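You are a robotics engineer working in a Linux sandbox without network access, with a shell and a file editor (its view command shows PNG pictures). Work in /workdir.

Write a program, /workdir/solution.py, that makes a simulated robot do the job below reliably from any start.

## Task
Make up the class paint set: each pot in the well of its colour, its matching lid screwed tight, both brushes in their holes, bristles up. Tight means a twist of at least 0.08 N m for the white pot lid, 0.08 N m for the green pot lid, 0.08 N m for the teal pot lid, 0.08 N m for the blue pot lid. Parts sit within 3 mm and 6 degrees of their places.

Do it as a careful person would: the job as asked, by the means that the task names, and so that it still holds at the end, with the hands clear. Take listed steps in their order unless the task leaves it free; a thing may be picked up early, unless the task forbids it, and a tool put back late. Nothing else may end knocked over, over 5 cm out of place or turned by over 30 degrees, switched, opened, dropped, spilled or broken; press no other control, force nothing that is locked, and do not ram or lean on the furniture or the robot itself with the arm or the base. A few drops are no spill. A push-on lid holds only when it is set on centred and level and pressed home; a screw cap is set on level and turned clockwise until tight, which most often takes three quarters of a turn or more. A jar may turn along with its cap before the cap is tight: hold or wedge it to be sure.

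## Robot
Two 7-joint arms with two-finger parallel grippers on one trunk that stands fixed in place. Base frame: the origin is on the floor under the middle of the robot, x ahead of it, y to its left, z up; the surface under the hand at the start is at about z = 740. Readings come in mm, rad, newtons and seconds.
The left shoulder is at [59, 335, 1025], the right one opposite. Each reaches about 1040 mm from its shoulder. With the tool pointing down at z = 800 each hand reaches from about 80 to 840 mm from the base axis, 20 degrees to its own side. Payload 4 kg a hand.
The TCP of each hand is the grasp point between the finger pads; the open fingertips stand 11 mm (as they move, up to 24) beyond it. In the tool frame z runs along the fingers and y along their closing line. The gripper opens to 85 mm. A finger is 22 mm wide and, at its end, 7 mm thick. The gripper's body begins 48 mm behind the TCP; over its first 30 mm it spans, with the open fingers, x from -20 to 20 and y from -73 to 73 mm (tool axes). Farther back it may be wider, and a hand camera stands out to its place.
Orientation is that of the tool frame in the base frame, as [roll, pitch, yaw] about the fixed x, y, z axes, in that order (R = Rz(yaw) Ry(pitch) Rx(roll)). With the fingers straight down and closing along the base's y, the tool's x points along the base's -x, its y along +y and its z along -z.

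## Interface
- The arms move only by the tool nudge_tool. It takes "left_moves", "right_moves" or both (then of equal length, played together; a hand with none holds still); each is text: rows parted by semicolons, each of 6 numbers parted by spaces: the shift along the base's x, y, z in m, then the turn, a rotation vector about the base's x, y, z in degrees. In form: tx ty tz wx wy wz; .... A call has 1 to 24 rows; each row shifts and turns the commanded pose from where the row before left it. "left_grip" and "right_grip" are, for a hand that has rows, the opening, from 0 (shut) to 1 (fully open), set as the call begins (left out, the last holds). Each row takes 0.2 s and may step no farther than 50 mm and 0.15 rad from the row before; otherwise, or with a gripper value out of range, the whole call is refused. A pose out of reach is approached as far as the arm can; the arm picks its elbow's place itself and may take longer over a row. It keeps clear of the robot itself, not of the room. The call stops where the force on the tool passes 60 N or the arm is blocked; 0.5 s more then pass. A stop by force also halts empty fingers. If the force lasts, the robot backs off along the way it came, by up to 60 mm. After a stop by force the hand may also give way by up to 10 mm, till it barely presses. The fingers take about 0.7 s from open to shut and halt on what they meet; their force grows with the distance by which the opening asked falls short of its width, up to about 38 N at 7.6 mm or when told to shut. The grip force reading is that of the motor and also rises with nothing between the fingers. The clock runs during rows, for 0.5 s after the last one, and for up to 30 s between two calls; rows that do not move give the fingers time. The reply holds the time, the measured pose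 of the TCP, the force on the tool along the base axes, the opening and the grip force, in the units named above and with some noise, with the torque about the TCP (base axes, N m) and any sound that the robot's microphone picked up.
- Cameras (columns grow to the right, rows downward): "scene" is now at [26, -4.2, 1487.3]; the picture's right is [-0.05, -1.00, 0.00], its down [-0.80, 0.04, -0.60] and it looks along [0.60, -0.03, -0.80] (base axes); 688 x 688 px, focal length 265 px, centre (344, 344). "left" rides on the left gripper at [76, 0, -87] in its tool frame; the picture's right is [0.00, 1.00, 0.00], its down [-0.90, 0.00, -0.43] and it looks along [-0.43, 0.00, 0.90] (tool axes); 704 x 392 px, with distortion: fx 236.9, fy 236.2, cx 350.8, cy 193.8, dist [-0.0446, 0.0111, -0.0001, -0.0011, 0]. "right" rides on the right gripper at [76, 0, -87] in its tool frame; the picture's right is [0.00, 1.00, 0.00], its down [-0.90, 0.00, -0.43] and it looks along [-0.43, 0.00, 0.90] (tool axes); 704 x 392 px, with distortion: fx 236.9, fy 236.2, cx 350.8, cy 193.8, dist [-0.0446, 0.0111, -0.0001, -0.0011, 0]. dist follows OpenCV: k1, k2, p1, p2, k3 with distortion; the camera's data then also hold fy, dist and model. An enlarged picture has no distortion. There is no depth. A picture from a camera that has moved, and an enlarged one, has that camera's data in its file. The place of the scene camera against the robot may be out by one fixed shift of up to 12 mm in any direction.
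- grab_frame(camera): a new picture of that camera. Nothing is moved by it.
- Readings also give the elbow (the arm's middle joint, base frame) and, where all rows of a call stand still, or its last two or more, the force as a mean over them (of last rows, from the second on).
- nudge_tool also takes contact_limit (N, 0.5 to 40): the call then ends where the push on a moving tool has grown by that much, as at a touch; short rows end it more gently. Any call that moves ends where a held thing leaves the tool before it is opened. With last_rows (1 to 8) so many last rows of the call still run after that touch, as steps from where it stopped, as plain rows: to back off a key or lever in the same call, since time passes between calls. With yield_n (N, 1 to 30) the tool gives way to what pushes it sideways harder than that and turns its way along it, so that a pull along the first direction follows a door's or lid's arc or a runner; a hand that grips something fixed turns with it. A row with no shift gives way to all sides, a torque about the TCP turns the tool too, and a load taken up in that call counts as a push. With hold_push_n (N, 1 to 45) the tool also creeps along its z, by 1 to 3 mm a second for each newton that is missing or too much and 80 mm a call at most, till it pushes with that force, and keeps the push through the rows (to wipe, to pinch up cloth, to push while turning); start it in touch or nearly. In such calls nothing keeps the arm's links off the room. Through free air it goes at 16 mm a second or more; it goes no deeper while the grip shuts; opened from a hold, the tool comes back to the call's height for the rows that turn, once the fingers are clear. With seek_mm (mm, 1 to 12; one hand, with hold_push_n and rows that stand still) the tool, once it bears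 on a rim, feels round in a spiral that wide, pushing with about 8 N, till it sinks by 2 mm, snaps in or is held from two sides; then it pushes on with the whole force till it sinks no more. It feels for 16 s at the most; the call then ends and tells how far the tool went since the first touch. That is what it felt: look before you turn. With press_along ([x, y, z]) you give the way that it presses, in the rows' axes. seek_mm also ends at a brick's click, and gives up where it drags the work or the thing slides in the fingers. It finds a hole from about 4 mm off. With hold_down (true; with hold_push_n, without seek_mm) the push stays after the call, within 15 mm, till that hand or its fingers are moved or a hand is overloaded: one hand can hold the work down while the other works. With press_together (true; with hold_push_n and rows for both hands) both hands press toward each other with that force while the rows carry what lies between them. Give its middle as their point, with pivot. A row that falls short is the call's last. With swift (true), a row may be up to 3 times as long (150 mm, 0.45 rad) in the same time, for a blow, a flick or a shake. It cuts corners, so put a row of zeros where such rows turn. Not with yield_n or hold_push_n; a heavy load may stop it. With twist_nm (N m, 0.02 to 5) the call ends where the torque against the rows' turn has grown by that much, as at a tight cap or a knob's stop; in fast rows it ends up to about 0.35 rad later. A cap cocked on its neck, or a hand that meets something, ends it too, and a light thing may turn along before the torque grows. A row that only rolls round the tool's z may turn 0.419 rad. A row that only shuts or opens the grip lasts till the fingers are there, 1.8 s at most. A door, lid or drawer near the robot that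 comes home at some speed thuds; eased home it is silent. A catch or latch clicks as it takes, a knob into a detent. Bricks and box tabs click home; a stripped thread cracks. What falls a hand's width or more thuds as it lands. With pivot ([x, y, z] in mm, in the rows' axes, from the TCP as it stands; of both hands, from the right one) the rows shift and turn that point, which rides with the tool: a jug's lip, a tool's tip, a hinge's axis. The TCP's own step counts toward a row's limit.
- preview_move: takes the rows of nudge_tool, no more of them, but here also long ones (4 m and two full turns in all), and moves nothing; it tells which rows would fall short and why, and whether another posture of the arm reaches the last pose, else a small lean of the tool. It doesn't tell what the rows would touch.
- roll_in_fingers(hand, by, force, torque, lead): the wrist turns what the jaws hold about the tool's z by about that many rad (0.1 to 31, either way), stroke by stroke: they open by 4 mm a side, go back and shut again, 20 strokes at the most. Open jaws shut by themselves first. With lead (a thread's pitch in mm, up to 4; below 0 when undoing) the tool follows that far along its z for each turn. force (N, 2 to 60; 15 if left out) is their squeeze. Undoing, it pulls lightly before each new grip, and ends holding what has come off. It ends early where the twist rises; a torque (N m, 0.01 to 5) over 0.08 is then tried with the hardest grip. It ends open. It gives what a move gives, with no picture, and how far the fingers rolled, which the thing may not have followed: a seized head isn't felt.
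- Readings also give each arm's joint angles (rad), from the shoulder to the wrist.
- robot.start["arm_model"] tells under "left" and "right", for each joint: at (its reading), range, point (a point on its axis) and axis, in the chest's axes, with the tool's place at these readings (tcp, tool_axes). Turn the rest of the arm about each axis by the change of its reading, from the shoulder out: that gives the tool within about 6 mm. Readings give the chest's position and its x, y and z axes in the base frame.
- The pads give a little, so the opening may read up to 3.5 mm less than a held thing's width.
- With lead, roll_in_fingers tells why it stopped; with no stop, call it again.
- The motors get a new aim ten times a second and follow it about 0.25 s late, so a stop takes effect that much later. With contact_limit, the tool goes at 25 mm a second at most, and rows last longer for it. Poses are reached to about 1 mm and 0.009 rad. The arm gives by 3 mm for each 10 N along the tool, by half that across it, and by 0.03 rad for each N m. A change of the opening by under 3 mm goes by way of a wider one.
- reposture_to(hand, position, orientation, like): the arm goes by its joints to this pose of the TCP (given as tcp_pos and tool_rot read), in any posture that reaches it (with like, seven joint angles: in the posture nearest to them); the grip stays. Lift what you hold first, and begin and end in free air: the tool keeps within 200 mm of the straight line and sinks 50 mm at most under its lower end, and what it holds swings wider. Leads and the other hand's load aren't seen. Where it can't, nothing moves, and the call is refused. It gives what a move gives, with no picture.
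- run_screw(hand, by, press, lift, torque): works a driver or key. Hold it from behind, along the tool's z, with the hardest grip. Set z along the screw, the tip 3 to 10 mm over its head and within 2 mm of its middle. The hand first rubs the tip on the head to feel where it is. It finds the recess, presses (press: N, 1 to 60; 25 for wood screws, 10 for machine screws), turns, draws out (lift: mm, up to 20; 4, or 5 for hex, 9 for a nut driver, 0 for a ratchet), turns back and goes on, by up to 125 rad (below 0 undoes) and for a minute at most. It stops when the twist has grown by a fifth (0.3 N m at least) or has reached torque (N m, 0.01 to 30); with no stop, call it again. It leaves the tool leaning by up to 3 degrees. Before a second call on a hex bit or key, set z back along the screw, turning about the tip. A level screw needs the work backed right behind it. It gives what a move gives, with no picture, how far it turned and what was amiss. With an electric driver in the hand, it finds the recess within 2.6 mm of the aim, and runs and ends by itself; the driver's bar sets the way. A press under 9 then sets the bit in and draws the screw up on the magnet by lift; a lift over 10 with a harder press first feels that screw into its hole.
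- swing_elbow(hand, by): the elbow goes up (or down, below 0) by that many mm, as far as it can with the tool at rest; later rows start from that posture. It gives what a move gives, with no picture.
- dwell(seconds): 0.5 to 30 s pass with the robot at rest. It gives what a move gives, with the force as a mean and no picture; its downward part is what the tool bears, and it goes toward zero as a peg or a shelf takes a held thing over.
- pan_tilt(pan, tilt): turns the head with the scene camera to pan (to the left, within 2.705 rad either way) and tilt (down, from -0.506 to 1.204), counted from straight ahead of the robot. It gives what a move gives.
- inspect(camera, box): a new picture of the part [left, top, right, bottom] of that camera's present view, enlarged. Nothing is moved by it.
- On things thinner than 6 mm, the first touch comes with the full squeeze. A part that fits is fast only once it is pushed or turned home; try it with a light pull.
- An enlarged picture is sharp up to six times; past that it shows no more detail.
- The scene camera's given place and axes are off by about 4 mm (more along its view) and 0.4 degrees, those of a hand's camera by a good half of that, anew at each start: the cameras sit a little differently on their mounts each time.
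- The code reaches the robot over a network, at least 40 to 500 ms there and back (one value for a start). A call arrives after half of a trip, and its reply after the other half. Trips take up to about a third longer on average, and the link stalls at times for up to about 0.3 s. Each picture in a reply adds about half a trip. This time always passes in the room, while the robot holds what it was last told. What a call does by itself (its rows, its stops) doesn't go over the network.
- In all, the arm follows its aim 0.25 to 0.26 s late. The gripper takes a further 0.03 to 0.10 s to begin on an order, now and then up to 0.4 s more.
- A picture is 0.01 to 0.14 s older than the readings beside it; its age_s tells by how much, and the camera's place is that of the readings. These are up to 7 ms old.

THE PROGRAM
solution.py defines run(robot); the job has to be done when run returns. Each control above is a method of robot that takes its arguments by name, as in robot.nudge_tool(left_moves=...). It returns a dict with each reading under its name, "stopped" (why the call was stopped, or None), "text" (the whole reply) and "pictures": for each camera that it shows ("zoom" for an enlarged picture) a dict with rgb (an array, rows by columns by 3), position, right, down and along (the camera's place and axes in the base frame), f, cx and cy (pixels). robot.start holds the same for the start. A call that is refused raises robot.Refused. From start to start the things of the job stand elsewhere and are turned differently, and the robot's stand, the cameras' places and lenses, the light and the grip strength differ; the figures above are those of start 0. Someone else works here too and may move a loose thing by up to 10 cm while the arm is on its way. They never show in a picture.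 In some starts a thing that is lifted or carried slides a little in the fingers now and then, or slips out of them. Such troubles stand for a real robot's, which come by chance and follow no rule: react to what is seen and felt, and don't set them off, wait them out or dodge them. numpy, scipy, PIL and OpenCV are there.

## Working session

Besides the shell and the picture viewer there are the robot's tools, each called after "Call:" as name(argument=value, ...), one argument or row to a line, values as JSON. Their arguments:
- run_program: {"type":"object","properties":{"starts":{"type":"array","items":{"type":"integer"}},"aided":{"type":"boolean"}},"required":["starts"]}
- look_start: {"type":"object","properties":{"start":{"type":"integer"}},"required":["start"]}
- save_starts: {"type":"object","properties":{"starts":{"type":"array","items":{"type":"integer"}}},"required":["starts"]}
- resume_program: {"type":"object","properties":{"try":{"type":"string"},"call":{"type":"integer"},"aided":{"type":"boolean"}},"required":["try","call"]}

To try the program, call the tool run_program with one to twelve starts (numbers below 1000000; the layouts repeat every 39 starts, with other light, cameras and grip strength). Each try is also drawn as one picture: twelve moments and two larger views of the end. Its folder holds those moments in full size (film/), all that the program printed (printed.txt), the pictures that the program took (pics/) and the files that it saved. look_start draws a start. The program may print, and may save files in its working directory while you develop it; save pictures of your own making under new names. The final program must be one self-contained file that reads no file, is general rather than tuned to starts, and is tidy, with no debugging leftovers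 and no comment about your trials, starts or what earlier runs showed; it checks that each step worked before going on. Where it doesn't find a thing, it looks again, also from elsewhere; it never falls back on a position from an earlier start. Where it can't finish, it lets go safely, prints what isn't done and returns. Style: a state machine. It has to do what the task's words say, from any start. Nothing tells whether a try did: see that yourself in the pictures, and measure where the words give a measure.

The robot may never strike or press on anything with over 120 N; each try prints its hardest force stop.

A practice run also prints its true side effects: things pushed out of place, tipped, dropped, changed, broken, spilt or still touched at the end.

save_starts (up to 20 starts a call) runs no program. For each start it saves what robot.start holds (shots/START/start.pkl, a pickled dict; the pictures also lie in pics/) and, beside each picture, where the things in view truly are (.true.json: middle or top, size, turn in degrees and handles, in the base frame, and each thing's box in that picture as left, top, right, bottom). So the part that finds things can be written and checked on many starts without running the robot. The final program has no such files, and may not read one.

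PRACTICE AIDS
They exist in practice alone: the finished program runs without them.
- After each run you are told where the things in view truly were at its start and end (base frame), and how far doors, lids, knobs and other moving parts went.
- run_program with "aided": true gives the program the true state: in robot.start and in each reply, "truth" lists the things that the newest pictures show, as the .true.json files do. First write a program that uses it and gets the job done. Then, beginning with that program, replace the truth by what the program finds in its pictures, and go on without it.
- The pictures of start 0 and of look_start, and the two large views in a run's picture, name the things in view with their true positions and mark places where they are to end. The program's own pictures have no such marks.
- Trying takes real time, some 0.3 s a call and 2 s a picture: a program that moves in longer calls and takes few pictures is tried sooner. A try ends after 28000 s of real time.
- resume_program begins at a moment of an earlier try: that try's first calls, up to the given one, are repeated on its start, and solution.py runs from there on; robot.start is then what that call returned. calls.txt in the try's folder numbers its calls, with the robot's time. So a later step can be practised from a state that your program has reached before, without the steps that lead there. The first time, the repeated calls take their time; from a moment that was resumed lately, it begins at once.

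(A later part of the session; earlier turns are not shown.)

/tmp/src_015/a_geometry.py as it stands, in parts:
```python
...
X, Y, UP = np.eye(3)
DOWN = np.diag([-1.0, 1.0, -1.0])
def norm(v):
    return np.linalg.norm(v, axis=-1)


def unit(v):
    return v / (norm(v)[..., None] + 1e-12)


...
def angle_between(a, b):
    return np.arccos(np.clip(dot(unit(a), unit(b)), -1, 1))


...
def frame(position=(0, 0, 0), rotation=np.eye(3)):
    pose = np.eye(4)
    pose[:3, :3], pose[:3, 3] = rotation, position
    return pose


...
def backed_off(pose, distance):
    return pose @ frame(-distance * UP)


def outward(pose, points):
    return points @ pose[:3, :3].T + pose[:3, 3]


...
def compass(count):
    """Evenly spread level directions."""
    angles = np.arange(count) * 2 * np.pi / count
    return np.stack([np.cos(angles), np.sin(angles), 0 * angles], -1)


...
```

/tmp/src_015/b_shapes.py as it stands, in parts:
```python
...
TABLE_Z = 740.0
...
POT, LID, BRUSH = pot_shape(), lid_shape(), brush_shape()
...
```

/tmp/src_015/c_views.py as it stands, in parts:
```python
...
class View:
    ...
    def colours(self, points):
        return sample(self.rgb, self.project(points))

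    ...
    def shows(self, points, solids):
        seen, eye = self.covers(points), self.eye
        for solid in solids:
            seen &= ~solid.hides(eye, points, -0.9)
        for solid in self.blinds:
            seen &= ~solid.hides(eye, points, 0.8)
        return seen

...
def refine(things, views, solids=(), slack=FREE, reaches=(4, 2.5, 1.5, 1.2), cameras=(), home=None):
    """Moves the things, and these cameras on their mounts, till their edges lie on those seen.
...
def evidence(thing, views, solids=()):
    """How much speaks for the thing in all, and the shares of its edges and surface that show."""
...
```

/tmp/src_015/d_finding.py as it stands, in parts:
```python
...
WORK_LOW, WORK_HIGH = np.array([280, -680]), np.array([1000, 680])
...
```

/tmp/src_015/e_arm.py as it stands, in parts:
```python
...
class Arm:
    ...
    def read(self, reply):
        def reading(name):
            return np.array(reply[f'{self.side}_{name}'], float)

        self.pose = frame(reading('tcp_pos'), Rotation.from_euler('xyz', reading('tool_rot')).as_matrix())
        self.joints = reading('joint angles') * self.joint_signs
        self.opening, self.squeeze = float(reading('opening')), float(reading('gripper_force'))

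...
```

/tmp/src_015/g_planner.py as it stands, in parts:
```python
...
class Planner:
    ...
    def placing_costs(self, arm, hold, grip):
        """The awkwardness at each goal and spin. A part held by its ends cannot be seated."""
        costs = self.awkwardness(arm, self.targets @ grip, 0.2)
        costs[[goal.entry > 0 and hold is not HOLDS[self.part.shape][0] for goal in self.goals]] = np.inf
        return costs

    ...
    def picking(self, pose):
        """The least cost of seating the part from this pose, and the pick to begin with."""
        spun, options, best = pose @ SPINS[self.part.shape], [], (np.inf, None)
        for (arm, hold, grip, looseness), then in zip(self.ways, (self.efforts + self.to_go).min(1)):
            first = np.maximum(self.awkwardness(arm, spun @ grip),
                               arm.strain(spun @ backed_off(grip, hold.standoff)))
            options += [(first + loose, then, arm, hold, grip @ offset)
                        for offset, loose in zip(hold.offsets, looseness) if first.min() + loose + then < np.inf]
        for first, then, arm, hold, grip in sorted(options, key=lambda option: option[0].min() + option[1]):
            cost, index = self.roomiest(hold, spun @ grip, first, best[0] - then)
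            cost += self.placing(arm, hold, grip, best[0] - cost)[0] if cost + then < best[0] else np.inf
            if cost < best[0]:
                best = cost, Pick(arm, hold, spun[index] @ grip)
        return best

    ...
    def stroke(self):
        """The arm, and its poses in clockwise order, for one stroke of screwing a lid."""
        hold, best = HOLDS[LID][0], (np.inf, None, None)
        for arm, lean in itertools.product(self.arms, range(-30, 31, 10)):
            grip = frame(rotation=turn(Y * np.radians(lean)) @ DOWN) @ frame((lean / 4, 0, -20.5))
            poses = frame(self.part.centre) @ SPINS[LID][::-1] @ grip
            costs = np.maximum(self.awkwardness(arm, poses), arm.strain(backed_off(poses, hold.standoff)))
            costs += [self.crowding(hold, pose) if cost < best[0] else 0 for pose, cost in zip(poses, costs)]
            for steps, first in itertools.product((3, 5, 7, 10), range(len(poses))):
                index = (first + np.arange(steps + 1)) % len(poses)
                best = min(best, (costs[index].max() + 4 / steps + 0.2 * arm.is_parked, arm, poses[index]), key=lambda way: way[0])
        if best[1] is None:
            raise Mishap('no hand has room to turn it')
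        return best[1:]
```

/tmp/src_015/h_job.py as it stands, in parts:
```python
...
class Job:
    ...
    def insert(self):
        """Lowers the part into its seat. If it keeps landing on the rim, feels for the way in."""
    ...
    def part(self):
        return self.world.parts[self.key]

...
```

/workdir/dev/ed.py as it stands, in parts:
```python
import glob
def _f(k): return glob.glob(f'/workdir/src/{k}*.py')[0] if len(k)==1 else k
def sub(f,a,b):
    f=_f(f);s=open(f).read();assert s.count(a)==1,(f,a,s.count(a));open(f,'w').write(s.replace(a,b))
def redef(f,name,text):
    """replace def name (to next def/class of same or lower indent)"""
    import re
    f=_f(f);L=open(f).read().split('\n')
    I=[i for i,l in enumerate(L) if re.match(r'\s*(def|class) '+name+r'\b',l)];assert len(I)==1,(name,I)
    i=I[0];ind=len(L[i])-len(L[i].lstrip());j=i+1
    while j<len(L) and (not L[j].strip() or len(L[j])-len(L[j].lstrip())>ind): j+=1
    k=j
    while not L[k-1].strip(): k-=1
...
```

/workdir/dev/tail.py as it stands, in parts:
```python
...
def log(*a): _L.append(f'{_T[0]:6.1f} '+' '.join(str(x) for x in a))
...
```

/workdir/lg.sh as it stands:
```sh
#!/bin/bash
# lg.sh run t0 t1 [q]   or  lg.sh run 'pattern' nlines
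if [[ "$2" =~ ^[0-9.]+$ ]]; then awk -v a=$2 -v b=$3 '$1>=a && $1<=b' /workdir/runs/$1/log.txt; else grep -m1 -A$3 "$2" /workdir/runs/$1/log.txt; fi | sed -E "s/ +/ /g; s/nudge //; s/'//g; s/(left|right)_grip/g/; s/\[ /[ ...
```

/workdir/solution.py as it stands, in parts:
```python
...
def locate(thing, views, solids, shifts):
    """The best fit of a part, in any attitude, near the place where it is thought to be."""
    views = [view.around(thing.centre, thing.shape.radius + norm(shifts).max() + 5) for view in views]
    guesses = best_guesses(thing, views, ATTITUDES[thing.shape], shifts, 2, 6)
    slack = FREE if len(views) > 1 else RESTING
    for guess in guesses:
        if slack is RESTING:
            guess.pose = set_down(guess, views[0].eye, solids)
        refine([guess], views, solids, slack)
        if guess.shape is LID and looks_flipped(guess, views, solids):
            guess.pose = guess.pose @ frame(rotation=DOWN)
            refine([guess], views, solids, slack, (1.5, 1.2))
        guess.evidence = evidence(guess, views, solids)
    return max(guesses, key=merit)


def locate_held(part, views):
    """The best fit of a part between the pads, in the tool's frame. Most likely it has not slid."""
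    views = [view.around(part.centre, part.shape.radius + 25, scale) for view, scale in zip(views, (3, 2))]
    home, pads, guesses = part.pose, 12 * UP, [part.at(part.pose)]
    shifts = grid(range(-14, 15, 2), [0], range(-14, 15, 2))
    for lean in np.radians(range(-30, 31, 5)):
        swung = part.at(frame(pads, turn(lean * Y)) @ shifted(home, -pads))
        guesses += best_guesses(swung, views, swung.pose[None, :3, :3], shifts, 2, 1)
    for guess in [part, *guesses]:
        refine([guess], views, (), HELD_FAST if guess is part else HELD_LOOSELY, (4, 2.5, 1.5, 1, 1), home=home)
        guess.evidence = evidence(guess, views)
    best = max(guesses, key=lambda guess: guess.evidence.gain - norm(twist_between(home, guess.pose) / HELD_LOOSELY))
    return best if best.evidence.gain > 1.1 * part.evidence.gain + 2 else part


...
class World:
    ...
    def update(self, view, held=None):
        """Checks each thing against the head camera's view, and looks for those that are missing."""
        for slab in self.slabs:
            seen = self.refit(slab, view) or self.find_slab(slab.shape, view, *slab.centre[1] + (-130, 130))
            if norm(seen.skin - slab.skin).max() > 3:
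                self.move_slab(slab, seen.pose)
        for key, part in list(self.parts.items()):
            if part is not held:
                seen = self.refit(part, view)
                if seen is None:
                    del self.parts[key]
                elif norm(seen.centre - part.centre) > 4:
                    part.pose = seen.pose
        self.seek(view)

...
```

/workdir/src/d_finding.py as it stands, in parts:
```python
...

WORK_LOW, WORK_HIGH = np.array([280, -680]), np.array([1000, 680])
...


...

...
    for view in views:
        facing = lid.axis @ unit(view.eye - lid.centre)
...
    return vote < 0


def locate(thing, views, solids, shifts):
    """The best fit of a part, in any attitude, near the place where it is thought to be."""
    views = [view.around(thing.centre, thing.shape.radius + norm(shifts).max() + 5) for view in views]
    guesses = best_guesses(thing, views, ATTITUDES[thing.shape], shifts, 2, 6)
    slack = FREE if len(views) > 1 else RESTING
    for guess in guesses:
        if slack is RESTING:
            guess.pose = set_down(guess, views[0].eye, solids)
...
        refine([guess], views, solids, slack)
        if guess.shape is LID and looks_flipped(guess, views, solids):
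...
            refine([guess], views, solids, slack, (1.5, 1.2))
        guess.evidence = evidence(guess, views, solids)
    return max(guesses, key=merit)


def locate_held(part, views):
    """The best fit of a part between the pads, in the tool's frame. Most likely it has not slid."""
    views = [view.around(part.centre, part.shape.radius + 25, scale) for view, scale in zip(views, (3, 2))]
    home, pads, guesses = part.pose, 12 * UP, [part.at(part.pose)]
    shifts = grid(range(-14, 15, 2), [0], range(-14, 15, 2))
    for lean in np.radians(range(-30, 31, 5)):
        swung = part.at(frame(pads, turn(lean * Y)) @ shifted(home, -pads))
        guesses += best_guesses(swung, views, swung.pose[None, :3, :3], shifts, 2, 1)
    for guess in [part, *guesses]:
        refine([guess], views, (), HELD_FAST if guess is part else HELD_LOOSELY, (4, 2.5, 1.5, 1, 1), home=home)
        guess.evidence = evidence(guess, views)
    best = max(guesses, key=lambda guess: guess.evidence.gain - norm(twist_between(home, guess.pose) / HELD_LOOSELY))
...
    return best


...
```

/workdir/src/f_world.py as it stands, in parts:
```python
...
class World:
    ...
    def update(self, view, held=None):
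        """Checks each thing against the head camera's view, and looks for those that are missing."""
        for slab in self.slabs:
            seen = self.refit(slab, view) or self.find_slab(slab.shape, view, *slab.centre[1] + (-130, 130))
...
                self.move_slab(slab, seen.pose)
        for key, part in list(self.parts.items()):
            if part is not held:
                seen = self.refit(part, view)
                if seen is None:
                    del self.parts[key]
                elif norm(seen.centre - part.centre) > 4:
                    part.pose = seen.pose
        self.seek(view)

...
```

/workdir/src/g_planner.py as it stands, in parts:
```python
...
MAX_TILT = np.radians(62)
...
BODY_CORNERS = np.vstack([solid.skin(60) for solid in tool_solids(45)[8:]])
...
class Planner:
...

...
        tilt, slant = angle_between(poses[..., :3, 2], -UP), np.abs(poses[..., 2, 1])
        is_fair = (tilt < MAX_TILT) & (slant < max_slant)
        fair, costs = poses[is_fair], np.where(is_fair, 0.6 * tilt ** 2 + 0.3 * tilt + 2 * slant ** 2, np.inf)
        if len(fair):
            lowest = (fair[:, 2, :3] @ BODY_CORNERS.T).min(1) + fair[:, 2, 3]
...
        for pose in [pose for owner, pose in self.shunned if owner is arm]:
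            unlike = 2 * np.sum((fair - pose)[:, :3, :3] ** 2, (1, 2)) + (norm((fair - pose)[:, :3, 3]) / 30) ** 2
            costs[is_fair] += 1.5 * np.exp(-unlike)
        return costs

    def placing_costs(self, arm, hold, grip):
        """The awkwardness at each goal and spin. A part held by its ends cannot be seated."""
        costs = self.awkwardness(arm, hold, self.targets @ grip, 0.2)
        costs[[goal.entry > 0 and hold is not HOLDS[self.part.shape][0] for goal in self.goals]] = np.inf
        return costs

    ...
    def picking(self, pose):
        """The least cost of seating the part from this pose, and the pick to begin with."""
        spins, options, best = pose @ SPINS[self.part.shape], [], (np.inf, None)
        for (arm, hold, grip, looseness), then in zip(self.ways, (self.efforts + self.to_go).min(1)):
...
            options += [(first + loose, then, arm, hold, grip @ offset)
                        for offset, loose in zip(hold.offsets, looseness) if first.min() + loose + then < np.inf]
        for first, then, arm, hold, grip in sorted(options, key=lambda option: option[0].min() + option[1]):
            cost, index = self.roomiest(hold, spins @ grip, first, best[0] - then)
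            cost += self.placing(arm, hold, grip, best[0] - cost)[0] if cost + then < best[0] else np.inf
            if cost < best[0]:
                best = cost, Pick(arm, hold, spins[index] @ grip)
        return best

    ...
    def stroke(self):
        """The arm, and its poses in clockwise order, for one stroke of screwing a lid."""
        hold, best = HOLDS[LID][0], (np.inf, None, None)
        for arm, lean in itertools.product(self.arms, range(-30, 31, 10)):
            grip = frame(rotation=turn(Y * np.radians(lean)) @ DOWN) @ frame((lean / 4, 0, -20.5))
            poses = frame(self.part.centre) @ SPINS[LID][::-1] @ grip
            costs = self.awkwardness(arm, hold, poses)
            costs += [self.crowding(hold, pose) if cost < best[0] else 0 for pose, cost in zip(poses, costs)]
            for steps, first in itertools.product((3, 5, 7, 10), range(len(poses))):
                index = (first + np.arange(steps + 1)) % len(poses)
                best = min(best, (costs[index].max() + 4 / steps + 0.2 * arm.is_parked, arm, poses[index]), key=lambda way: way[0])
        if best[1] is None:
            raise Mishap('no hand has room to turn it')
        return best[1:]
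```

```bash
cd /workdir && diff -rq src /tmp/src_015; python - <<'E'
import sys;sys.path.insert(0,'dev')
from ed import *
redef('d','looks_flipped','''
def looks_flipped(lid, views, solids=()):
    """Whether the face taken for a lid's top is its hollow, which is dark just inside the rim."""
    pairs, vote = compass(48)[:, None] * np.array([[15.6], [13.1]]), 0.0
    for view in views:
        facing = lid.axis @ unit(view.eye - lid.centre)
        points = outward(lid.pose, pairs + UP * 6.5 * np.sign(facing))
        points = points[view.shows(points, solids).all(1)]
        if abs(facing) > 0.2 and len(points) > len(pairs) / 3:
            rim, inside = np.log(view.colours(points).max(-1)).T
            vote += facing * (0.33 - np.percentile(rim - inside, 75))
    return vote < 0
''')
sub('d',"""            guess.pose = guess.pose @ frame(rotation=DOWN)
            refine([guess], views, solids, slack, (1.5, 1.2))""","""            guess.pose = guess.pose @ FLIP
            refine([guess], views, solids, slack, (1.5, 1.2))""")
sub('d',"""        refine([guess], views, solids, slack)
        if guess.shape is LID and looks_flipped""","""        if guess.shape is LID and guess.axis @ thing.axis < 0:
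            guess.pose = guess.pose @ FLIP
        refine([guess], views, solids, slack)
        if guess.shape is LID and looks_flipped""")
sub('d',"WORK_LOW, WORK_HIGH = np.array([280, -680]), np.array([1000, 680])\n","WORK_LOW, WORK_HIGH = np.array([280, -680]), np.array([1000, 680])\nFLIP = frame(rotation=DOWN)\n")
sub('d',"""    return best if best.evidence.gain > 1.1 * part.evidence.gain + 2 else part
""","""    best = best if best.evidence.gain > 1.1 * part.evidence.gain + 2 else part
    if best.shape is LID and looks_flipped(best, views[:1]):
        best.pose = best.pose @ FLIP
    return best
""")
# planner: the way out must be in reach too
redef('g','awkwardness','''
    def awkwardness(self, arm, hold, poses, max_slant=0.75):
        """What tool poses, and the ways in and out, cost the arm, leaving aside the things on the table."""
        tilt, slant = angle_between(poses[..., :3, 2], -UP), np.abs(poses[..., 2, 1])
        is_fair = (tilt < MAX_TILT) & (slant < max_slant)
        fair, costs = poses[is_fair], np.where(is_fair, 0.6 * tilt ** 2 + 0.3 * tilt + 2 * slant ** 2, np.inf)
        if len(fair):
            lowest = (fair[:, 2, :3] @ BODY_CORNERS.T).min(1) + fair[:, 2, 3]
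            strain = np.maximum(arm.strain(fair), arm.strain(backed_off(fair, hold.standoff)))
            costs[is_fair] += np.where(lowest > TABLE_Z + 6, strain, np.inf)
        for pose in [pose for owner, pose in self.shunned if owner is arm]:
            unlike = 2 * np.sum((fair - pose)[:, :3, :3] ** 2, (1, 2)) + (norm((fair - pose)[:, :3, 3]) / 30) ** 2
            costs[is_fair] += 1.5 * np.exp(-unlike)
        return costs
''')
sub('g',"self.awkwardness(arm, self.targets @ grip, 0.2)","self.awkwardness(arm, hold, self.targets @ grip, 0.2)")
sub('g',"""            first = np.maximum(self.awkwardness(arm, spun @ grip),
                               arm.strain(spun @ backed_off(grip, hold.standoff)))
""","""            first = self.awkwardness(arm, hold, spins @ grip)
""")
s=open('src/g_planner.py').read().replace('spun','spins');open('src/g_planner.py','w').write(s)
sub('g',"np.maximum(self.awkwardness(arm, poses), arm.strain(backed_off(poses, hold.standoff)))","self.awkwardness(arm, hold, poses)")
sub('f',"if norm(seen.skin - slab.skin).max() > 3:","if norm(seen.skin - slab.skin).max() > 2:")
E
sed -n '/def insert/,/def check_lid/p' src/h_job.py; ./lg.sh 015_start35 "PRINT release, blue lid" 0; grep -B4 -m1 "PRINT release, blue" runs/015_start35/log.txt | grep "#" | sed -E 's/ +/ /g' | cut -c1-200;  grep -B2 -m1 "PRINT release, yel" runs/015_start36/log.txt | grep "#" | sed -E 's/ +/ /g' | cut -c1-220
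```

```text
    def insert(self):
        """Lowers the part into its seat. If it keeps landing on the rim, feels for the way in."""
        arm, entry = self.arm, self.goal.entry
        for attempt in range(4):
            if self.measure_grip():
                return self.carry
            pose = self.measure_holder() @ self.goal.pose @ self.grip
            arm.move(shifted(pose, (entry + 12) * UP))
            arm.move(shifted(pose, (entry + 5) * UP))
            arm.feel(shifted(pose, -4 * UP), 3, pace=2)
            self.check_width()
            if attempt and abs(self.height_over(pose) - entry) < 3:
                arm.send([np.zeros(6)] * 4, seek_mm=3, hold_push_n=6, press_along=[0, 0, -1])
            if abs(self.height_over(pose)) < entry / 2:
                return self.release
            arm.move(shifted(arm.pose, (entry + 18 - self.height_over(pose)) * UP), pace=9)
        self.shunned.append((arm, pose))
        self.carries += MAX_CARRIES // 2
        raise Mishap('it does not go in')

    def release(self):
        self.check_width()
        self.part.pose, self.grip = self.goal.pose, None
        self.in_the_way.discard(self.key)
        self.let_go()
        return self.measure if self.part.shape is LID and self.goal.entry else self.survey

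    def screw(self):
        """Turns the lid stroke by stroke, following the thread down, till the twist rises."""
        arm, stroke = self.planner().stroke()
        self.hold = HOLDS[LID][0]
        self.shunned.append((arm, stroke[0]))
        stroke = self.approach(arm, stroke[0]) @ stroke
        turned, angles = 0.0, np.arange(len(stroke)) * 2 * np.pi / len(SPINS[LID])
        while turned < 25:
            sunk = np.minimum(THREAD_LEAD * (turned + angles) / (2 * np.pi), self.thread_left())
            path = [shifted(pose, -depth * UP) for pose, depth in zip(stroke, sunk)]
            arm.set_grip(self.hold.width - 4 if turned < 12 else 0)
            self.check_width()
            if arm.twist(steps_along(arm.aim, path[1:], 40), SNUG_TWIST):
                arm.set_grip(0)
                if arm.twist([twist_between(arm.aim, spun(arm.aim, self.part.centre, -0.02))] * 14, PROOF_TWIST):
                    self.threaded.add(self.key)
                    self.let_go()
                    return self.check_lid
            reached = np.argmin([norm(turn_between(arm.pose, pose)) for pose in path])
            turned += max(angles[reached], 1)
            arm.set_grip(self.hold.width + PLAY)
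            arm.move(*shifted(stroke[reached::-1], -sunk[reached] * UP))
        raise Mishap('it does not get tight')

    def check_lid(self):
 404.8 PRINT release, blue lid: right hand out of reach, approached as far as the arm can
 402.1 #261 r nudge {'contact_limit': 3} [675.4 47.2 826.1] F [-0.1 -0.4 0.2] Mz 0.02 op 33.6 27.3 q [ 0.5 1.3 -0.2 0.2 0.2 1.6 0.1] stopped in row 8 (right hand): the force on the tool changed by as 
 403.4 #262 r nudge {'right_grip': 0.51} [675.5 47.2 826.1] F [-0.6 -0.9 0. ] Mz 0.01 op 42.9 0.0 q [ 0.5 1.4 -0.2 0.2 0.2 1.6 0.1] 
 404.8 #263 r nudge [674.3 46.2 856. ] F [-0.3 0. 0.6] Mz 0.01 op 42.9 0.1 q [ 0.5 1.4 -0.2 0. 0.2 1.7 0.1] right hand out of reach, approached as far as the arm can: row 4 (row 4: joint 4 at its end 
 846.1 #576 r nudge {'right_grip': 0.24} [603. 122.8 863.5] F [-0.2 0.4 0.7] Mz 0.02 op 20.3 0.1 q [ 0.7 1.2 -0.2 0.4 0.2 1.6 -0.1] 
 848.0 #577 r nudge [602.3 121.2 922.5] F [-0.2 -0.6 -0.3] Mz 0.03 op 20.3 0.0 q [ 0.7 1.3 -0.1 0. 0.1 1.8 -0. ] right hand out of reach, approached as far as the arm can: row 6 (row 6: joint 4 at its end (1 is at the sh
```

```bash
cd /workdir && wc -l src/* && cat src/h_job.py
```

```text
  163 src/a_geometry.py
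  155 src/b_shapes.py
  272 src/c_views.py
  208 src/d_finding.py
  169 src/e_arm.py
  126 src/f_world.py
  160 src/g_planner.py
  374 src/h_job.py
 1627 total
# -------------------------------------------------------------------------- the state machine

SNUG_TWIST, PROOF_TWIST = 0.14, 0.2
MAX_TRIES, MAX_CARRIES, MAX_MISHAPS = 15, 6, 50
SAFE_Z = 960.0
LOCAL = np.array([10, 10, 1, 1e-5, 1e-5, 0.3])


class Job:
    """Each state does one step, checks it, and gives the next state. A mishap leads to recover."""

    def __init__(self, robot):
        self.robot, self.head = robot, Camera(robot, 'scene')
        self.arms = [Arm(robot, side) for side in ('left', 'right')]
        self.world = self.key = self.arm = self.hold = self.grip = self.last_grip = self.goal = None
        self.threaded, self.tight, self.in_the_way, self.shunned = set(), set(), set(), []
        self.tries, self.carries, self.mishaps, self.full_squeeze = Counter(), 0, 0, 0.0

    def run(self):
        state = self.set_up
        while state:
            try:
                state = state()
            except (Mishap, self.robot.Refused) as mishap:
                print(f'{state.__name__}, {name_of(self.key)}: {mishap}')
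                self.mishaps += 1
                state = self.recover if self.mishaps < MAX_MISHAPS else self.finish

    # ---- states

    def set_up(self):
        """Finds the holder and the boards, and sets all three cameras right by them."""
        view = self.overview()
        self.world = World(view)
        holder, views = self.world.holder, [view]
        for arm in self.arms:
            for roll in (-1.4, 0, 1.4):
                self.travel(arm, viewpoint(arm, holder.centre, 65 * roll, roll))
                views.append(arm.look(holder.centre, 170).around(holder.centre, 190))
        nearby = holder.centre + grid(range(-32, 33, 2), range(-32, 33, 2), [0])
        change = find_slab(HOLDER, views[2], nearby, holder.pose[None, :3, :3]).pose @ inverse(holder.pose)
        for slab in self.world.slabs:
            slab.pose = change @ slab.pose
        self.head.error = twist_between(np.eye(4), inverse(view.mount) @ change @ view.pose @ inverse(view.gaze))
        cameras = [self.head] + [arm.camera for arm in self.arms]
        refine(self.world.slabs, views, slack=SLIDING, reaches=(8, 5, 3, 1.5, 1.2, 1.2), cameras=cameras)
        if min(evidence(holder, [view]).edges for view in views) < 0.55:
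            for camera in cameras:
                camera.error = np.zeros(6)
            self.world = None
            raise Mishap('the cameras disagree about the holder')
        self.world.backdrop = Backdrop(view, self.world.slabs)
        return self.survey

    def survey(self):
        """Looks over the table and chooses the next part: pots, then lids, then brushes."""
        self.world.update(self.overview(), self.part if self.grip is not None else None)
        if self.grip is not None:
            return self.carry
        due = [key for key in self.in_the_way if self.tries[key] < MAX_TRIES] or self.due()
        if not due:
            return self.finish
        parts = self.world.parts
        self.key = min(due, key=lambda key: (self.tries[key] // 3, -parts[key].skin[:, 2].max() if key in parts else 0))
        return self.measure if self.key in parts else self.search

    def search(self):
        """Looks for a missing part with the hand cameras, from places all over the table."""
        self.tries[self.key] += 3
        if self.tries[self.key] > MAX_TRIES / 2:
            self.world.ghosts.clear()
        middle = np.mean([slab.centre for slab in self.world.slabs], 0)
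        for place in middle + grid([0], np.linspace(-400, 400, 5), [0])[::-1 if self.key in POTS else 1]:
            arm = self.nearest_arm(place)
            for way in (100 * X, -100 * X):
                self.travel(arm, viewpoint(arm, place + way, 0))
                self.world.seek(mosaic([arm.look(place + way, 200)]))
                if self.key in self.world.parts:
                    return self.measure
        raise Mishap('it is nowhere to be seen')

    def measure(self):
        self.tries[self.key] += 1
        self.measure_part()
        if self.world.is_seated(self.key) or self.key in self.threaded:
            return self.screw if self.part.shape is LID else self.survey
        self.world.settle(self.part)
        return self.pick if self.tries[self.key] <= MAX_TRIES else self.survey

    def pick(self):
        part = self.part
        _, choice = self.planner().picking(part.pose)
        if choice is None:
            self.clear_the_way()
            raise Mishap('no grip clears the things round it')
        arm, self.hold, pose = choice
        self.shunned.append((arm, pose))
        planned = part.pose
        self.approach(arm, pose)
        grip = inverse(squeezed(inverse(arm.pose) @ part.pose, inverse(pose) @ planned))
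        arm.set_grip(0)
        self.check_width()
        self.grip, self.last_grip, self.carries, self.full_squeeze = grip, grip, 0, arm.squeeze
        self.shunned.pop()
        arm.move(shifted(arm.aim, 25 * UP), pace=9)
        return self.carry

    def carry(self):
        """Sees how the part sits in the fingers, and takes it to its seat or to a resting place."""
        self.carries += 1
        self.measure_grip()
        if self.carries > 2 * MAX_CARRIES or not self.is_on_the_pads():
            return self.abandon
        self.goal = self.planner().destination(self.arm, self.hold, self.grip)
        pose = self.goal.pose @ self.grip
        self.shunned.append((self.arm, pose))
        self.travel(self.arm, shifted(pose, (self.goal.entry + 18) * UP))
        self.shunned.pop()
        return self.insert if self.goal.entry else self.put_down

    def put_down(self):
        if self.measure_grip():
            return self.carry
        pose = self.goal.pose @ self.grip
        pose = shifted(pose, UP * max(TABLE_Z - outward(pose, self.hold.sweep)[:, 2].min(), 0))
        self.arm.move(shifted(pose, 8 * UP))
        self.arm.feel(shifted(pose, -4 * UP), 2.5, pace=1.5)
        if self.height_over(pose) > 6:
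            self.shunned.append((self.arm, pose))
            raise Mishap('something is in its way')
        return self.release

    def insert(self):
        """Lowers the part into its seat. If it keeps landing on the rim, feels for the way in."""
        arm, entry = self.arm, self.goal.entry
        for attempt in range(4):
            if self.measure_grip():
                return self.carry
            pose = self.measure_holder() @ self.goal.pose @ self.grip
            arm.move(shifted(pose, (entry + 12) * UP))
            arm.move(shifted(pose, (entry + 5) * UP))
            arm.feel(shifted(pose, -4 * UP), 3, pace=2)
            self.check_width()
            if attempt and abs(self.height_over(pose) - entry) < 3:
                arm.send([np.zeros(6)] * 4, seek_mm=3, hold_push_n=6, press_along=[0, 0, -1])
            if abs(self.height_over(pose)) < entry / 2:
                return self.release
            arm.move(shifted(arm.pose, (entry + 18 - self.height_over(pose)) * UP), pace=9)
        self.shunned.append((arm, pose))
        self.carries += MAX_CARRIES // 2
        raise Mishap('it does not go in')

    def release(self):
        self.check_width()
        self.part.pose, self.grip = self.goal.pose, None
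        self.in_the_way.discard(self.key)
        self.let_go()
        return self.measure if self.part.shape is LID and self.goal.entry else self.survey

    def screw(self):
        """Turns the lid stroke by stroke, following the thread down, till the twist rises."""
        arm, stroke = self.planner().stroke()
        self.hold = HOLDS[LID][0]
        self.shunned.append((arm, stroke[0]))
        stroke = self.approach(arm, stroke[0]) @ stroke
        turned, angles = 0.0, np.arange(len(stroke)) * 2 * np.pi / len(SPINS[LID])
        while turned < 25:
            sunk = np.minimum(THREAD_LEAD * (turned + angles) / (2 * np.pi), self.thread_left())
            path = [shifted(pose, -depth * UP) for pose, depth in zip(stroke, sunk)]
            arm.set_grip(self.hold.width - 4 if turned < 12 else 0)
            self.check_width()
            if arm.twist(steps_along(arm.aim, path[1:], 40), SNUG_TWIST):
                arm.set_grip(0)
                if arm.twist([twist_between(arm.aim, spun(arm.aim, self.part.centre, -0.02))] * 14, PROOF_TWIST):
                    self.threaded.add(self.key)
                    self.let_go()
                    return self.check_lid
            reached = np.argmin([norm(turn_between(arm.pose, pose)) for pose in path])
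            turned += max(angles[reached], 1)
            arm.set_grip(self.hold.width + PLAY)
            arm.move(*shifted(stroke[reached::-1], -sunk[reached] * UP))
        raise Mishap('it does not get tight')

    def check_lid(self):
        """A lid that resists turning is tight only if it sits level at the end of its thread."""
        self.measure_part()
        if not self.world.is_seated(self.key) or self.thread_left() > THREAD_TRAVEL / 2:
            raise Mishap('it is not down on its thread')
        self.tight.add(self.key)
        self.shunned.pop()
        return self.survey

    def abandon(self):
        """Sets the part down just as it is held, on a free place."""
        place, = self.world.free_places(self.part, 1)
        self.travel(self.arm, self.arm.facing_out(place + 190 * UP))
        self.arm.feel(self.arm.facing_out(place), 2.5, pace=2)
        self.forget_part()
        self.let_go()
        return self.survey

    def recover(self):
        """Gets the hand clear, keeping hold of what it still holds."""
        if self.grip is not None:
            self.arm.set_grip(0)
            if not self.is_gripping():
                self.forget_part()
        if self.grip is None and self.hold and self.arm.pose[2, 3] < SAFE_Z - 50:
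            self.let_go()
        return self.survey if self.world else self.set_up

    def finish(self):
        for step in [self.abandon] * (self.grip is not None) + [arm.park for arm in self.arms]:
            with contextlib.suppress(Mishap, self.robot.Refused):
                step()
        for key in POTS + LIDS + BRUSHES:
            if not (self.world and self.is_done(key)):
                print(f'Not done: {name_of(key)}')

    # ---- steps that the states share

    @property
    def part(self):
        return self.world.parts[self.key]

    def is_done(self, key):
        return self.world.is_seated(key) and (key not in LIDS or key in self.tight)

    def due(self):
        """The parts of the first step of the job that can still be worked on."""
        lids = [lid for pot, lid in zip(POTS, LIDS) if self.is_done(pot)]
        steps = [[key for key in keys if not self.is_done(key) and self.tries[key] < MAX_TRIES]
                 for keys in (POTS, lids, BRUSHES)]
        return next((keys for keys in steps if keys), [])

    def clear_the_way(self):
        """Has the nearest loose neighbour of the part dealt with first."""
        gaps = {key: norm(level(other.centre - self.part.centre)) for key, other in self.world.parts.items()
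                if key != self.key and not self.world.is_seated(key)}
        self.in_the_way = {key for key, gap in gaps.items() if gap == min(130, *gaps.values())}

    def planner(self):
        is_due = self.key not in self.in_the_way or self.key in self.due()
        has_hope = self.grip is None or self.carries <= MAX_CARRIES
        return Planner(self.world, self.arms, self.part, self.shunned, is_due and has_hope)

    def nearest_arm(self, point):
        return min(self.arms, key=lambda arm: norm(point - arm.shoulder) + 110 * arm.is_parked)

    def overview(self):
        for arm in self.arms:
            arm.park()
        return mosaic([self.head.zoom(self.head.wide.mount, np.array([590, y, TABLE_Z]), 280)
                       for y in (0, 400, -400)])

    def travel(self, arm, goal):
        """Takes a hand to a pose over everything between; with a load, no higher than need be."""
        for other in self.arms:
            if other is not arm:
                other.park()
        self.arm, path = arm, arm.path_to(goal, SAFE_Z)
        if self.grip is not None:
            points = np.vstack([self.hold.sweep[::3], inward(self.grip, self.part.shape.skin)])
            for height in range(800, 1061, 20):
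                path = arm.path_to(goal, height)
                crossing = itertools.accumulate(steps_along(path[1], path[2:-2], 15), twisted, initial=path[1])
                if all(self.world.gaps(outward(pose, points), np.ones(len(points)), self.part).min() > 14
                       for pose in crossing):
                    break
        if not arm.can_follow(path):
            raise Mishap('the arm cannot get there')
        arm.move(*path, pace=40 if self.grip is None else 30)

    def approach(self, arm, pose):
        """Brings the open fingers round the part, after a last look. Gives the correction made."""
        self.travel(arm, backed_off(pose, self.hold.standoff))
        part, opening = self.part, self.hold.width + PLAY
        seen = self.world.refit(part, arm.look(part.centre, part.shape.radius + 15).around(part.centre, 80))
        if seen is None or norm(seen.centre - part.centre) > 5:
            self.forget_part()
            raise Mishap('it has moved')
        change = frame(seen.centre - part.centre)
        part.pose, pose = change @ part.pose, change @ pose
        arm.move(backed_off(pose, self.hold.standoff), opening=opening)
        if arm.feel(pose, 4) and norm((arm.pose - pose)[:3, 3]) > 2:
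            raise Mishap('the hand met something')
        return change

    def let_go(self):
        self.arm.set_grip(self.hold.width + PLAY)
        self.arm.move(backed_off(self.arm.pose, self.hold.standoff), pace=12)

    def forget_part(self):
        del self.world.parts[self.key]
        self.grip = None

    def is_gripping(self):
        return abs(self.arm.opening - self.hold.width) < 4

    def check_width(self):
        if not self.is_gripping():
            raise Mishap('it is not in the fingers')

    def thread_left(self):
        """How far the lid has yet to sink."""
        seat, = self.world.seats(self.part)
        return np.clip(self.part.centre[2] - seat.pose[2, 3] + THREAD_TRAVEL, 0, THREAD_TRAVEL)

    def height_over(self, pose):
        return self.arm.pose[2, 3] - pose[2, 3]

    def measure_part(self):
        """Finds the part's exact pose from two sides."""
        part, views = self.part, []
        arm = self.nearest_arm(part.centre)
        for aside in np.sign(arm.shoulder[1]) * np.array([80, -80]) + 25 * ((self.tries[self.key] % 3) - 1):
            self.travel(arm, viewpoint(arm, part.centre, aside))
            views.append(arm.look(part.centre, part.shape.radius + 35))
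        ticks = range(-16, 17, 2)
        seen = locate(part, views, solids_of(self.world.others(part)), grid(ticks, ticks, ticks))
        if seen.evidence.edges < 0.5:
            self.world.ghosts += [self.world.parts.pop(self.key)] * (part.colour == 'white')
            raise Mishap('it is not where it seemed to be')
        part.pose = seen.pose

    def measure_grip(self):
        """Sees how the part sits in the fingers, and tells whether it has slid or swung in them."""
        self.check_width()
        arm, part = self.arm, self.part
        centre, radius = outward(arm.pose, inverse(self.grip)[:3, 3]), part.shape.radius + 20
        views = [arm.look(centre, radius), self.head.zoom(self.head.wide.mount, centre, radius)]
        for view, count in zip(views, (9, None)):
            view.mount, view.blinds = inverse(arm.pose) @ view.mount, tool_solids(arm.opening)[:count]
        held = locate_held(part.at(inverse(self.last_grip)), views)
        self.grip, part.pose, part.evidence = inverse(held.pose), arm.pose @ held.pose, held.evidence
        if norm(held.skin - inward(self.last_grip, part.shape.skin)).max() < 2.8 and self.is_on_the_pads():
            return False
        self.last_grip = self.grip
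        return True

    def is_on_the_pads(self):
        """A part that slips toward the palm lets the fingertips fold, and the squeeze falls."""
        return self.part.evidence.edges > 0.38 and self.arm.squeeze > 0.6 * self.full_squeeze

    def measure_holder(self):
        """The change from where the holder is thought to be to where this hand's camera sees it."""
        holder = self.world.holder
        place = np.r_[self.goal.pose[:2, 3], TABLE_Z + 28]
        view, seen = self.arm.look(place, 110).around(place, 150), holder.at(holder.pose)
        solids = solids_of(self.world.others(holder))
        refine([seen], [view], solids, LOCAL)
        if evidence(seen, [view], solids).edges < 0.5:
            raise Mishap('the holder has moved')
        return seen.pose @ inverse(holder.pose)


def name_of(key):
    return f'{key[1]} {key[0].name}' if key else 'the table'


def squeezed(pose, planned):
    """The pose of a part in the tool's frame, once the pads have centred it and set it straight."""
    return twisted(planned, twist_between(planned, pose) * (1, 0, 1, 0, 1, 0))


def viewpoint(arm, point, aside, roll=0.0):
    """A pose above everything from which the hand's camera sees a point, this far from its side."""
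    out = unit(level(point - arm.shoulder))
    position = level(point + aside * np.cross(UP, out) - 50 * out) + SAFE_Z * UP
    return arm.within_reach(arm.facing_out(position, -roll))


def run(robot):
    Job(robot).run()
```

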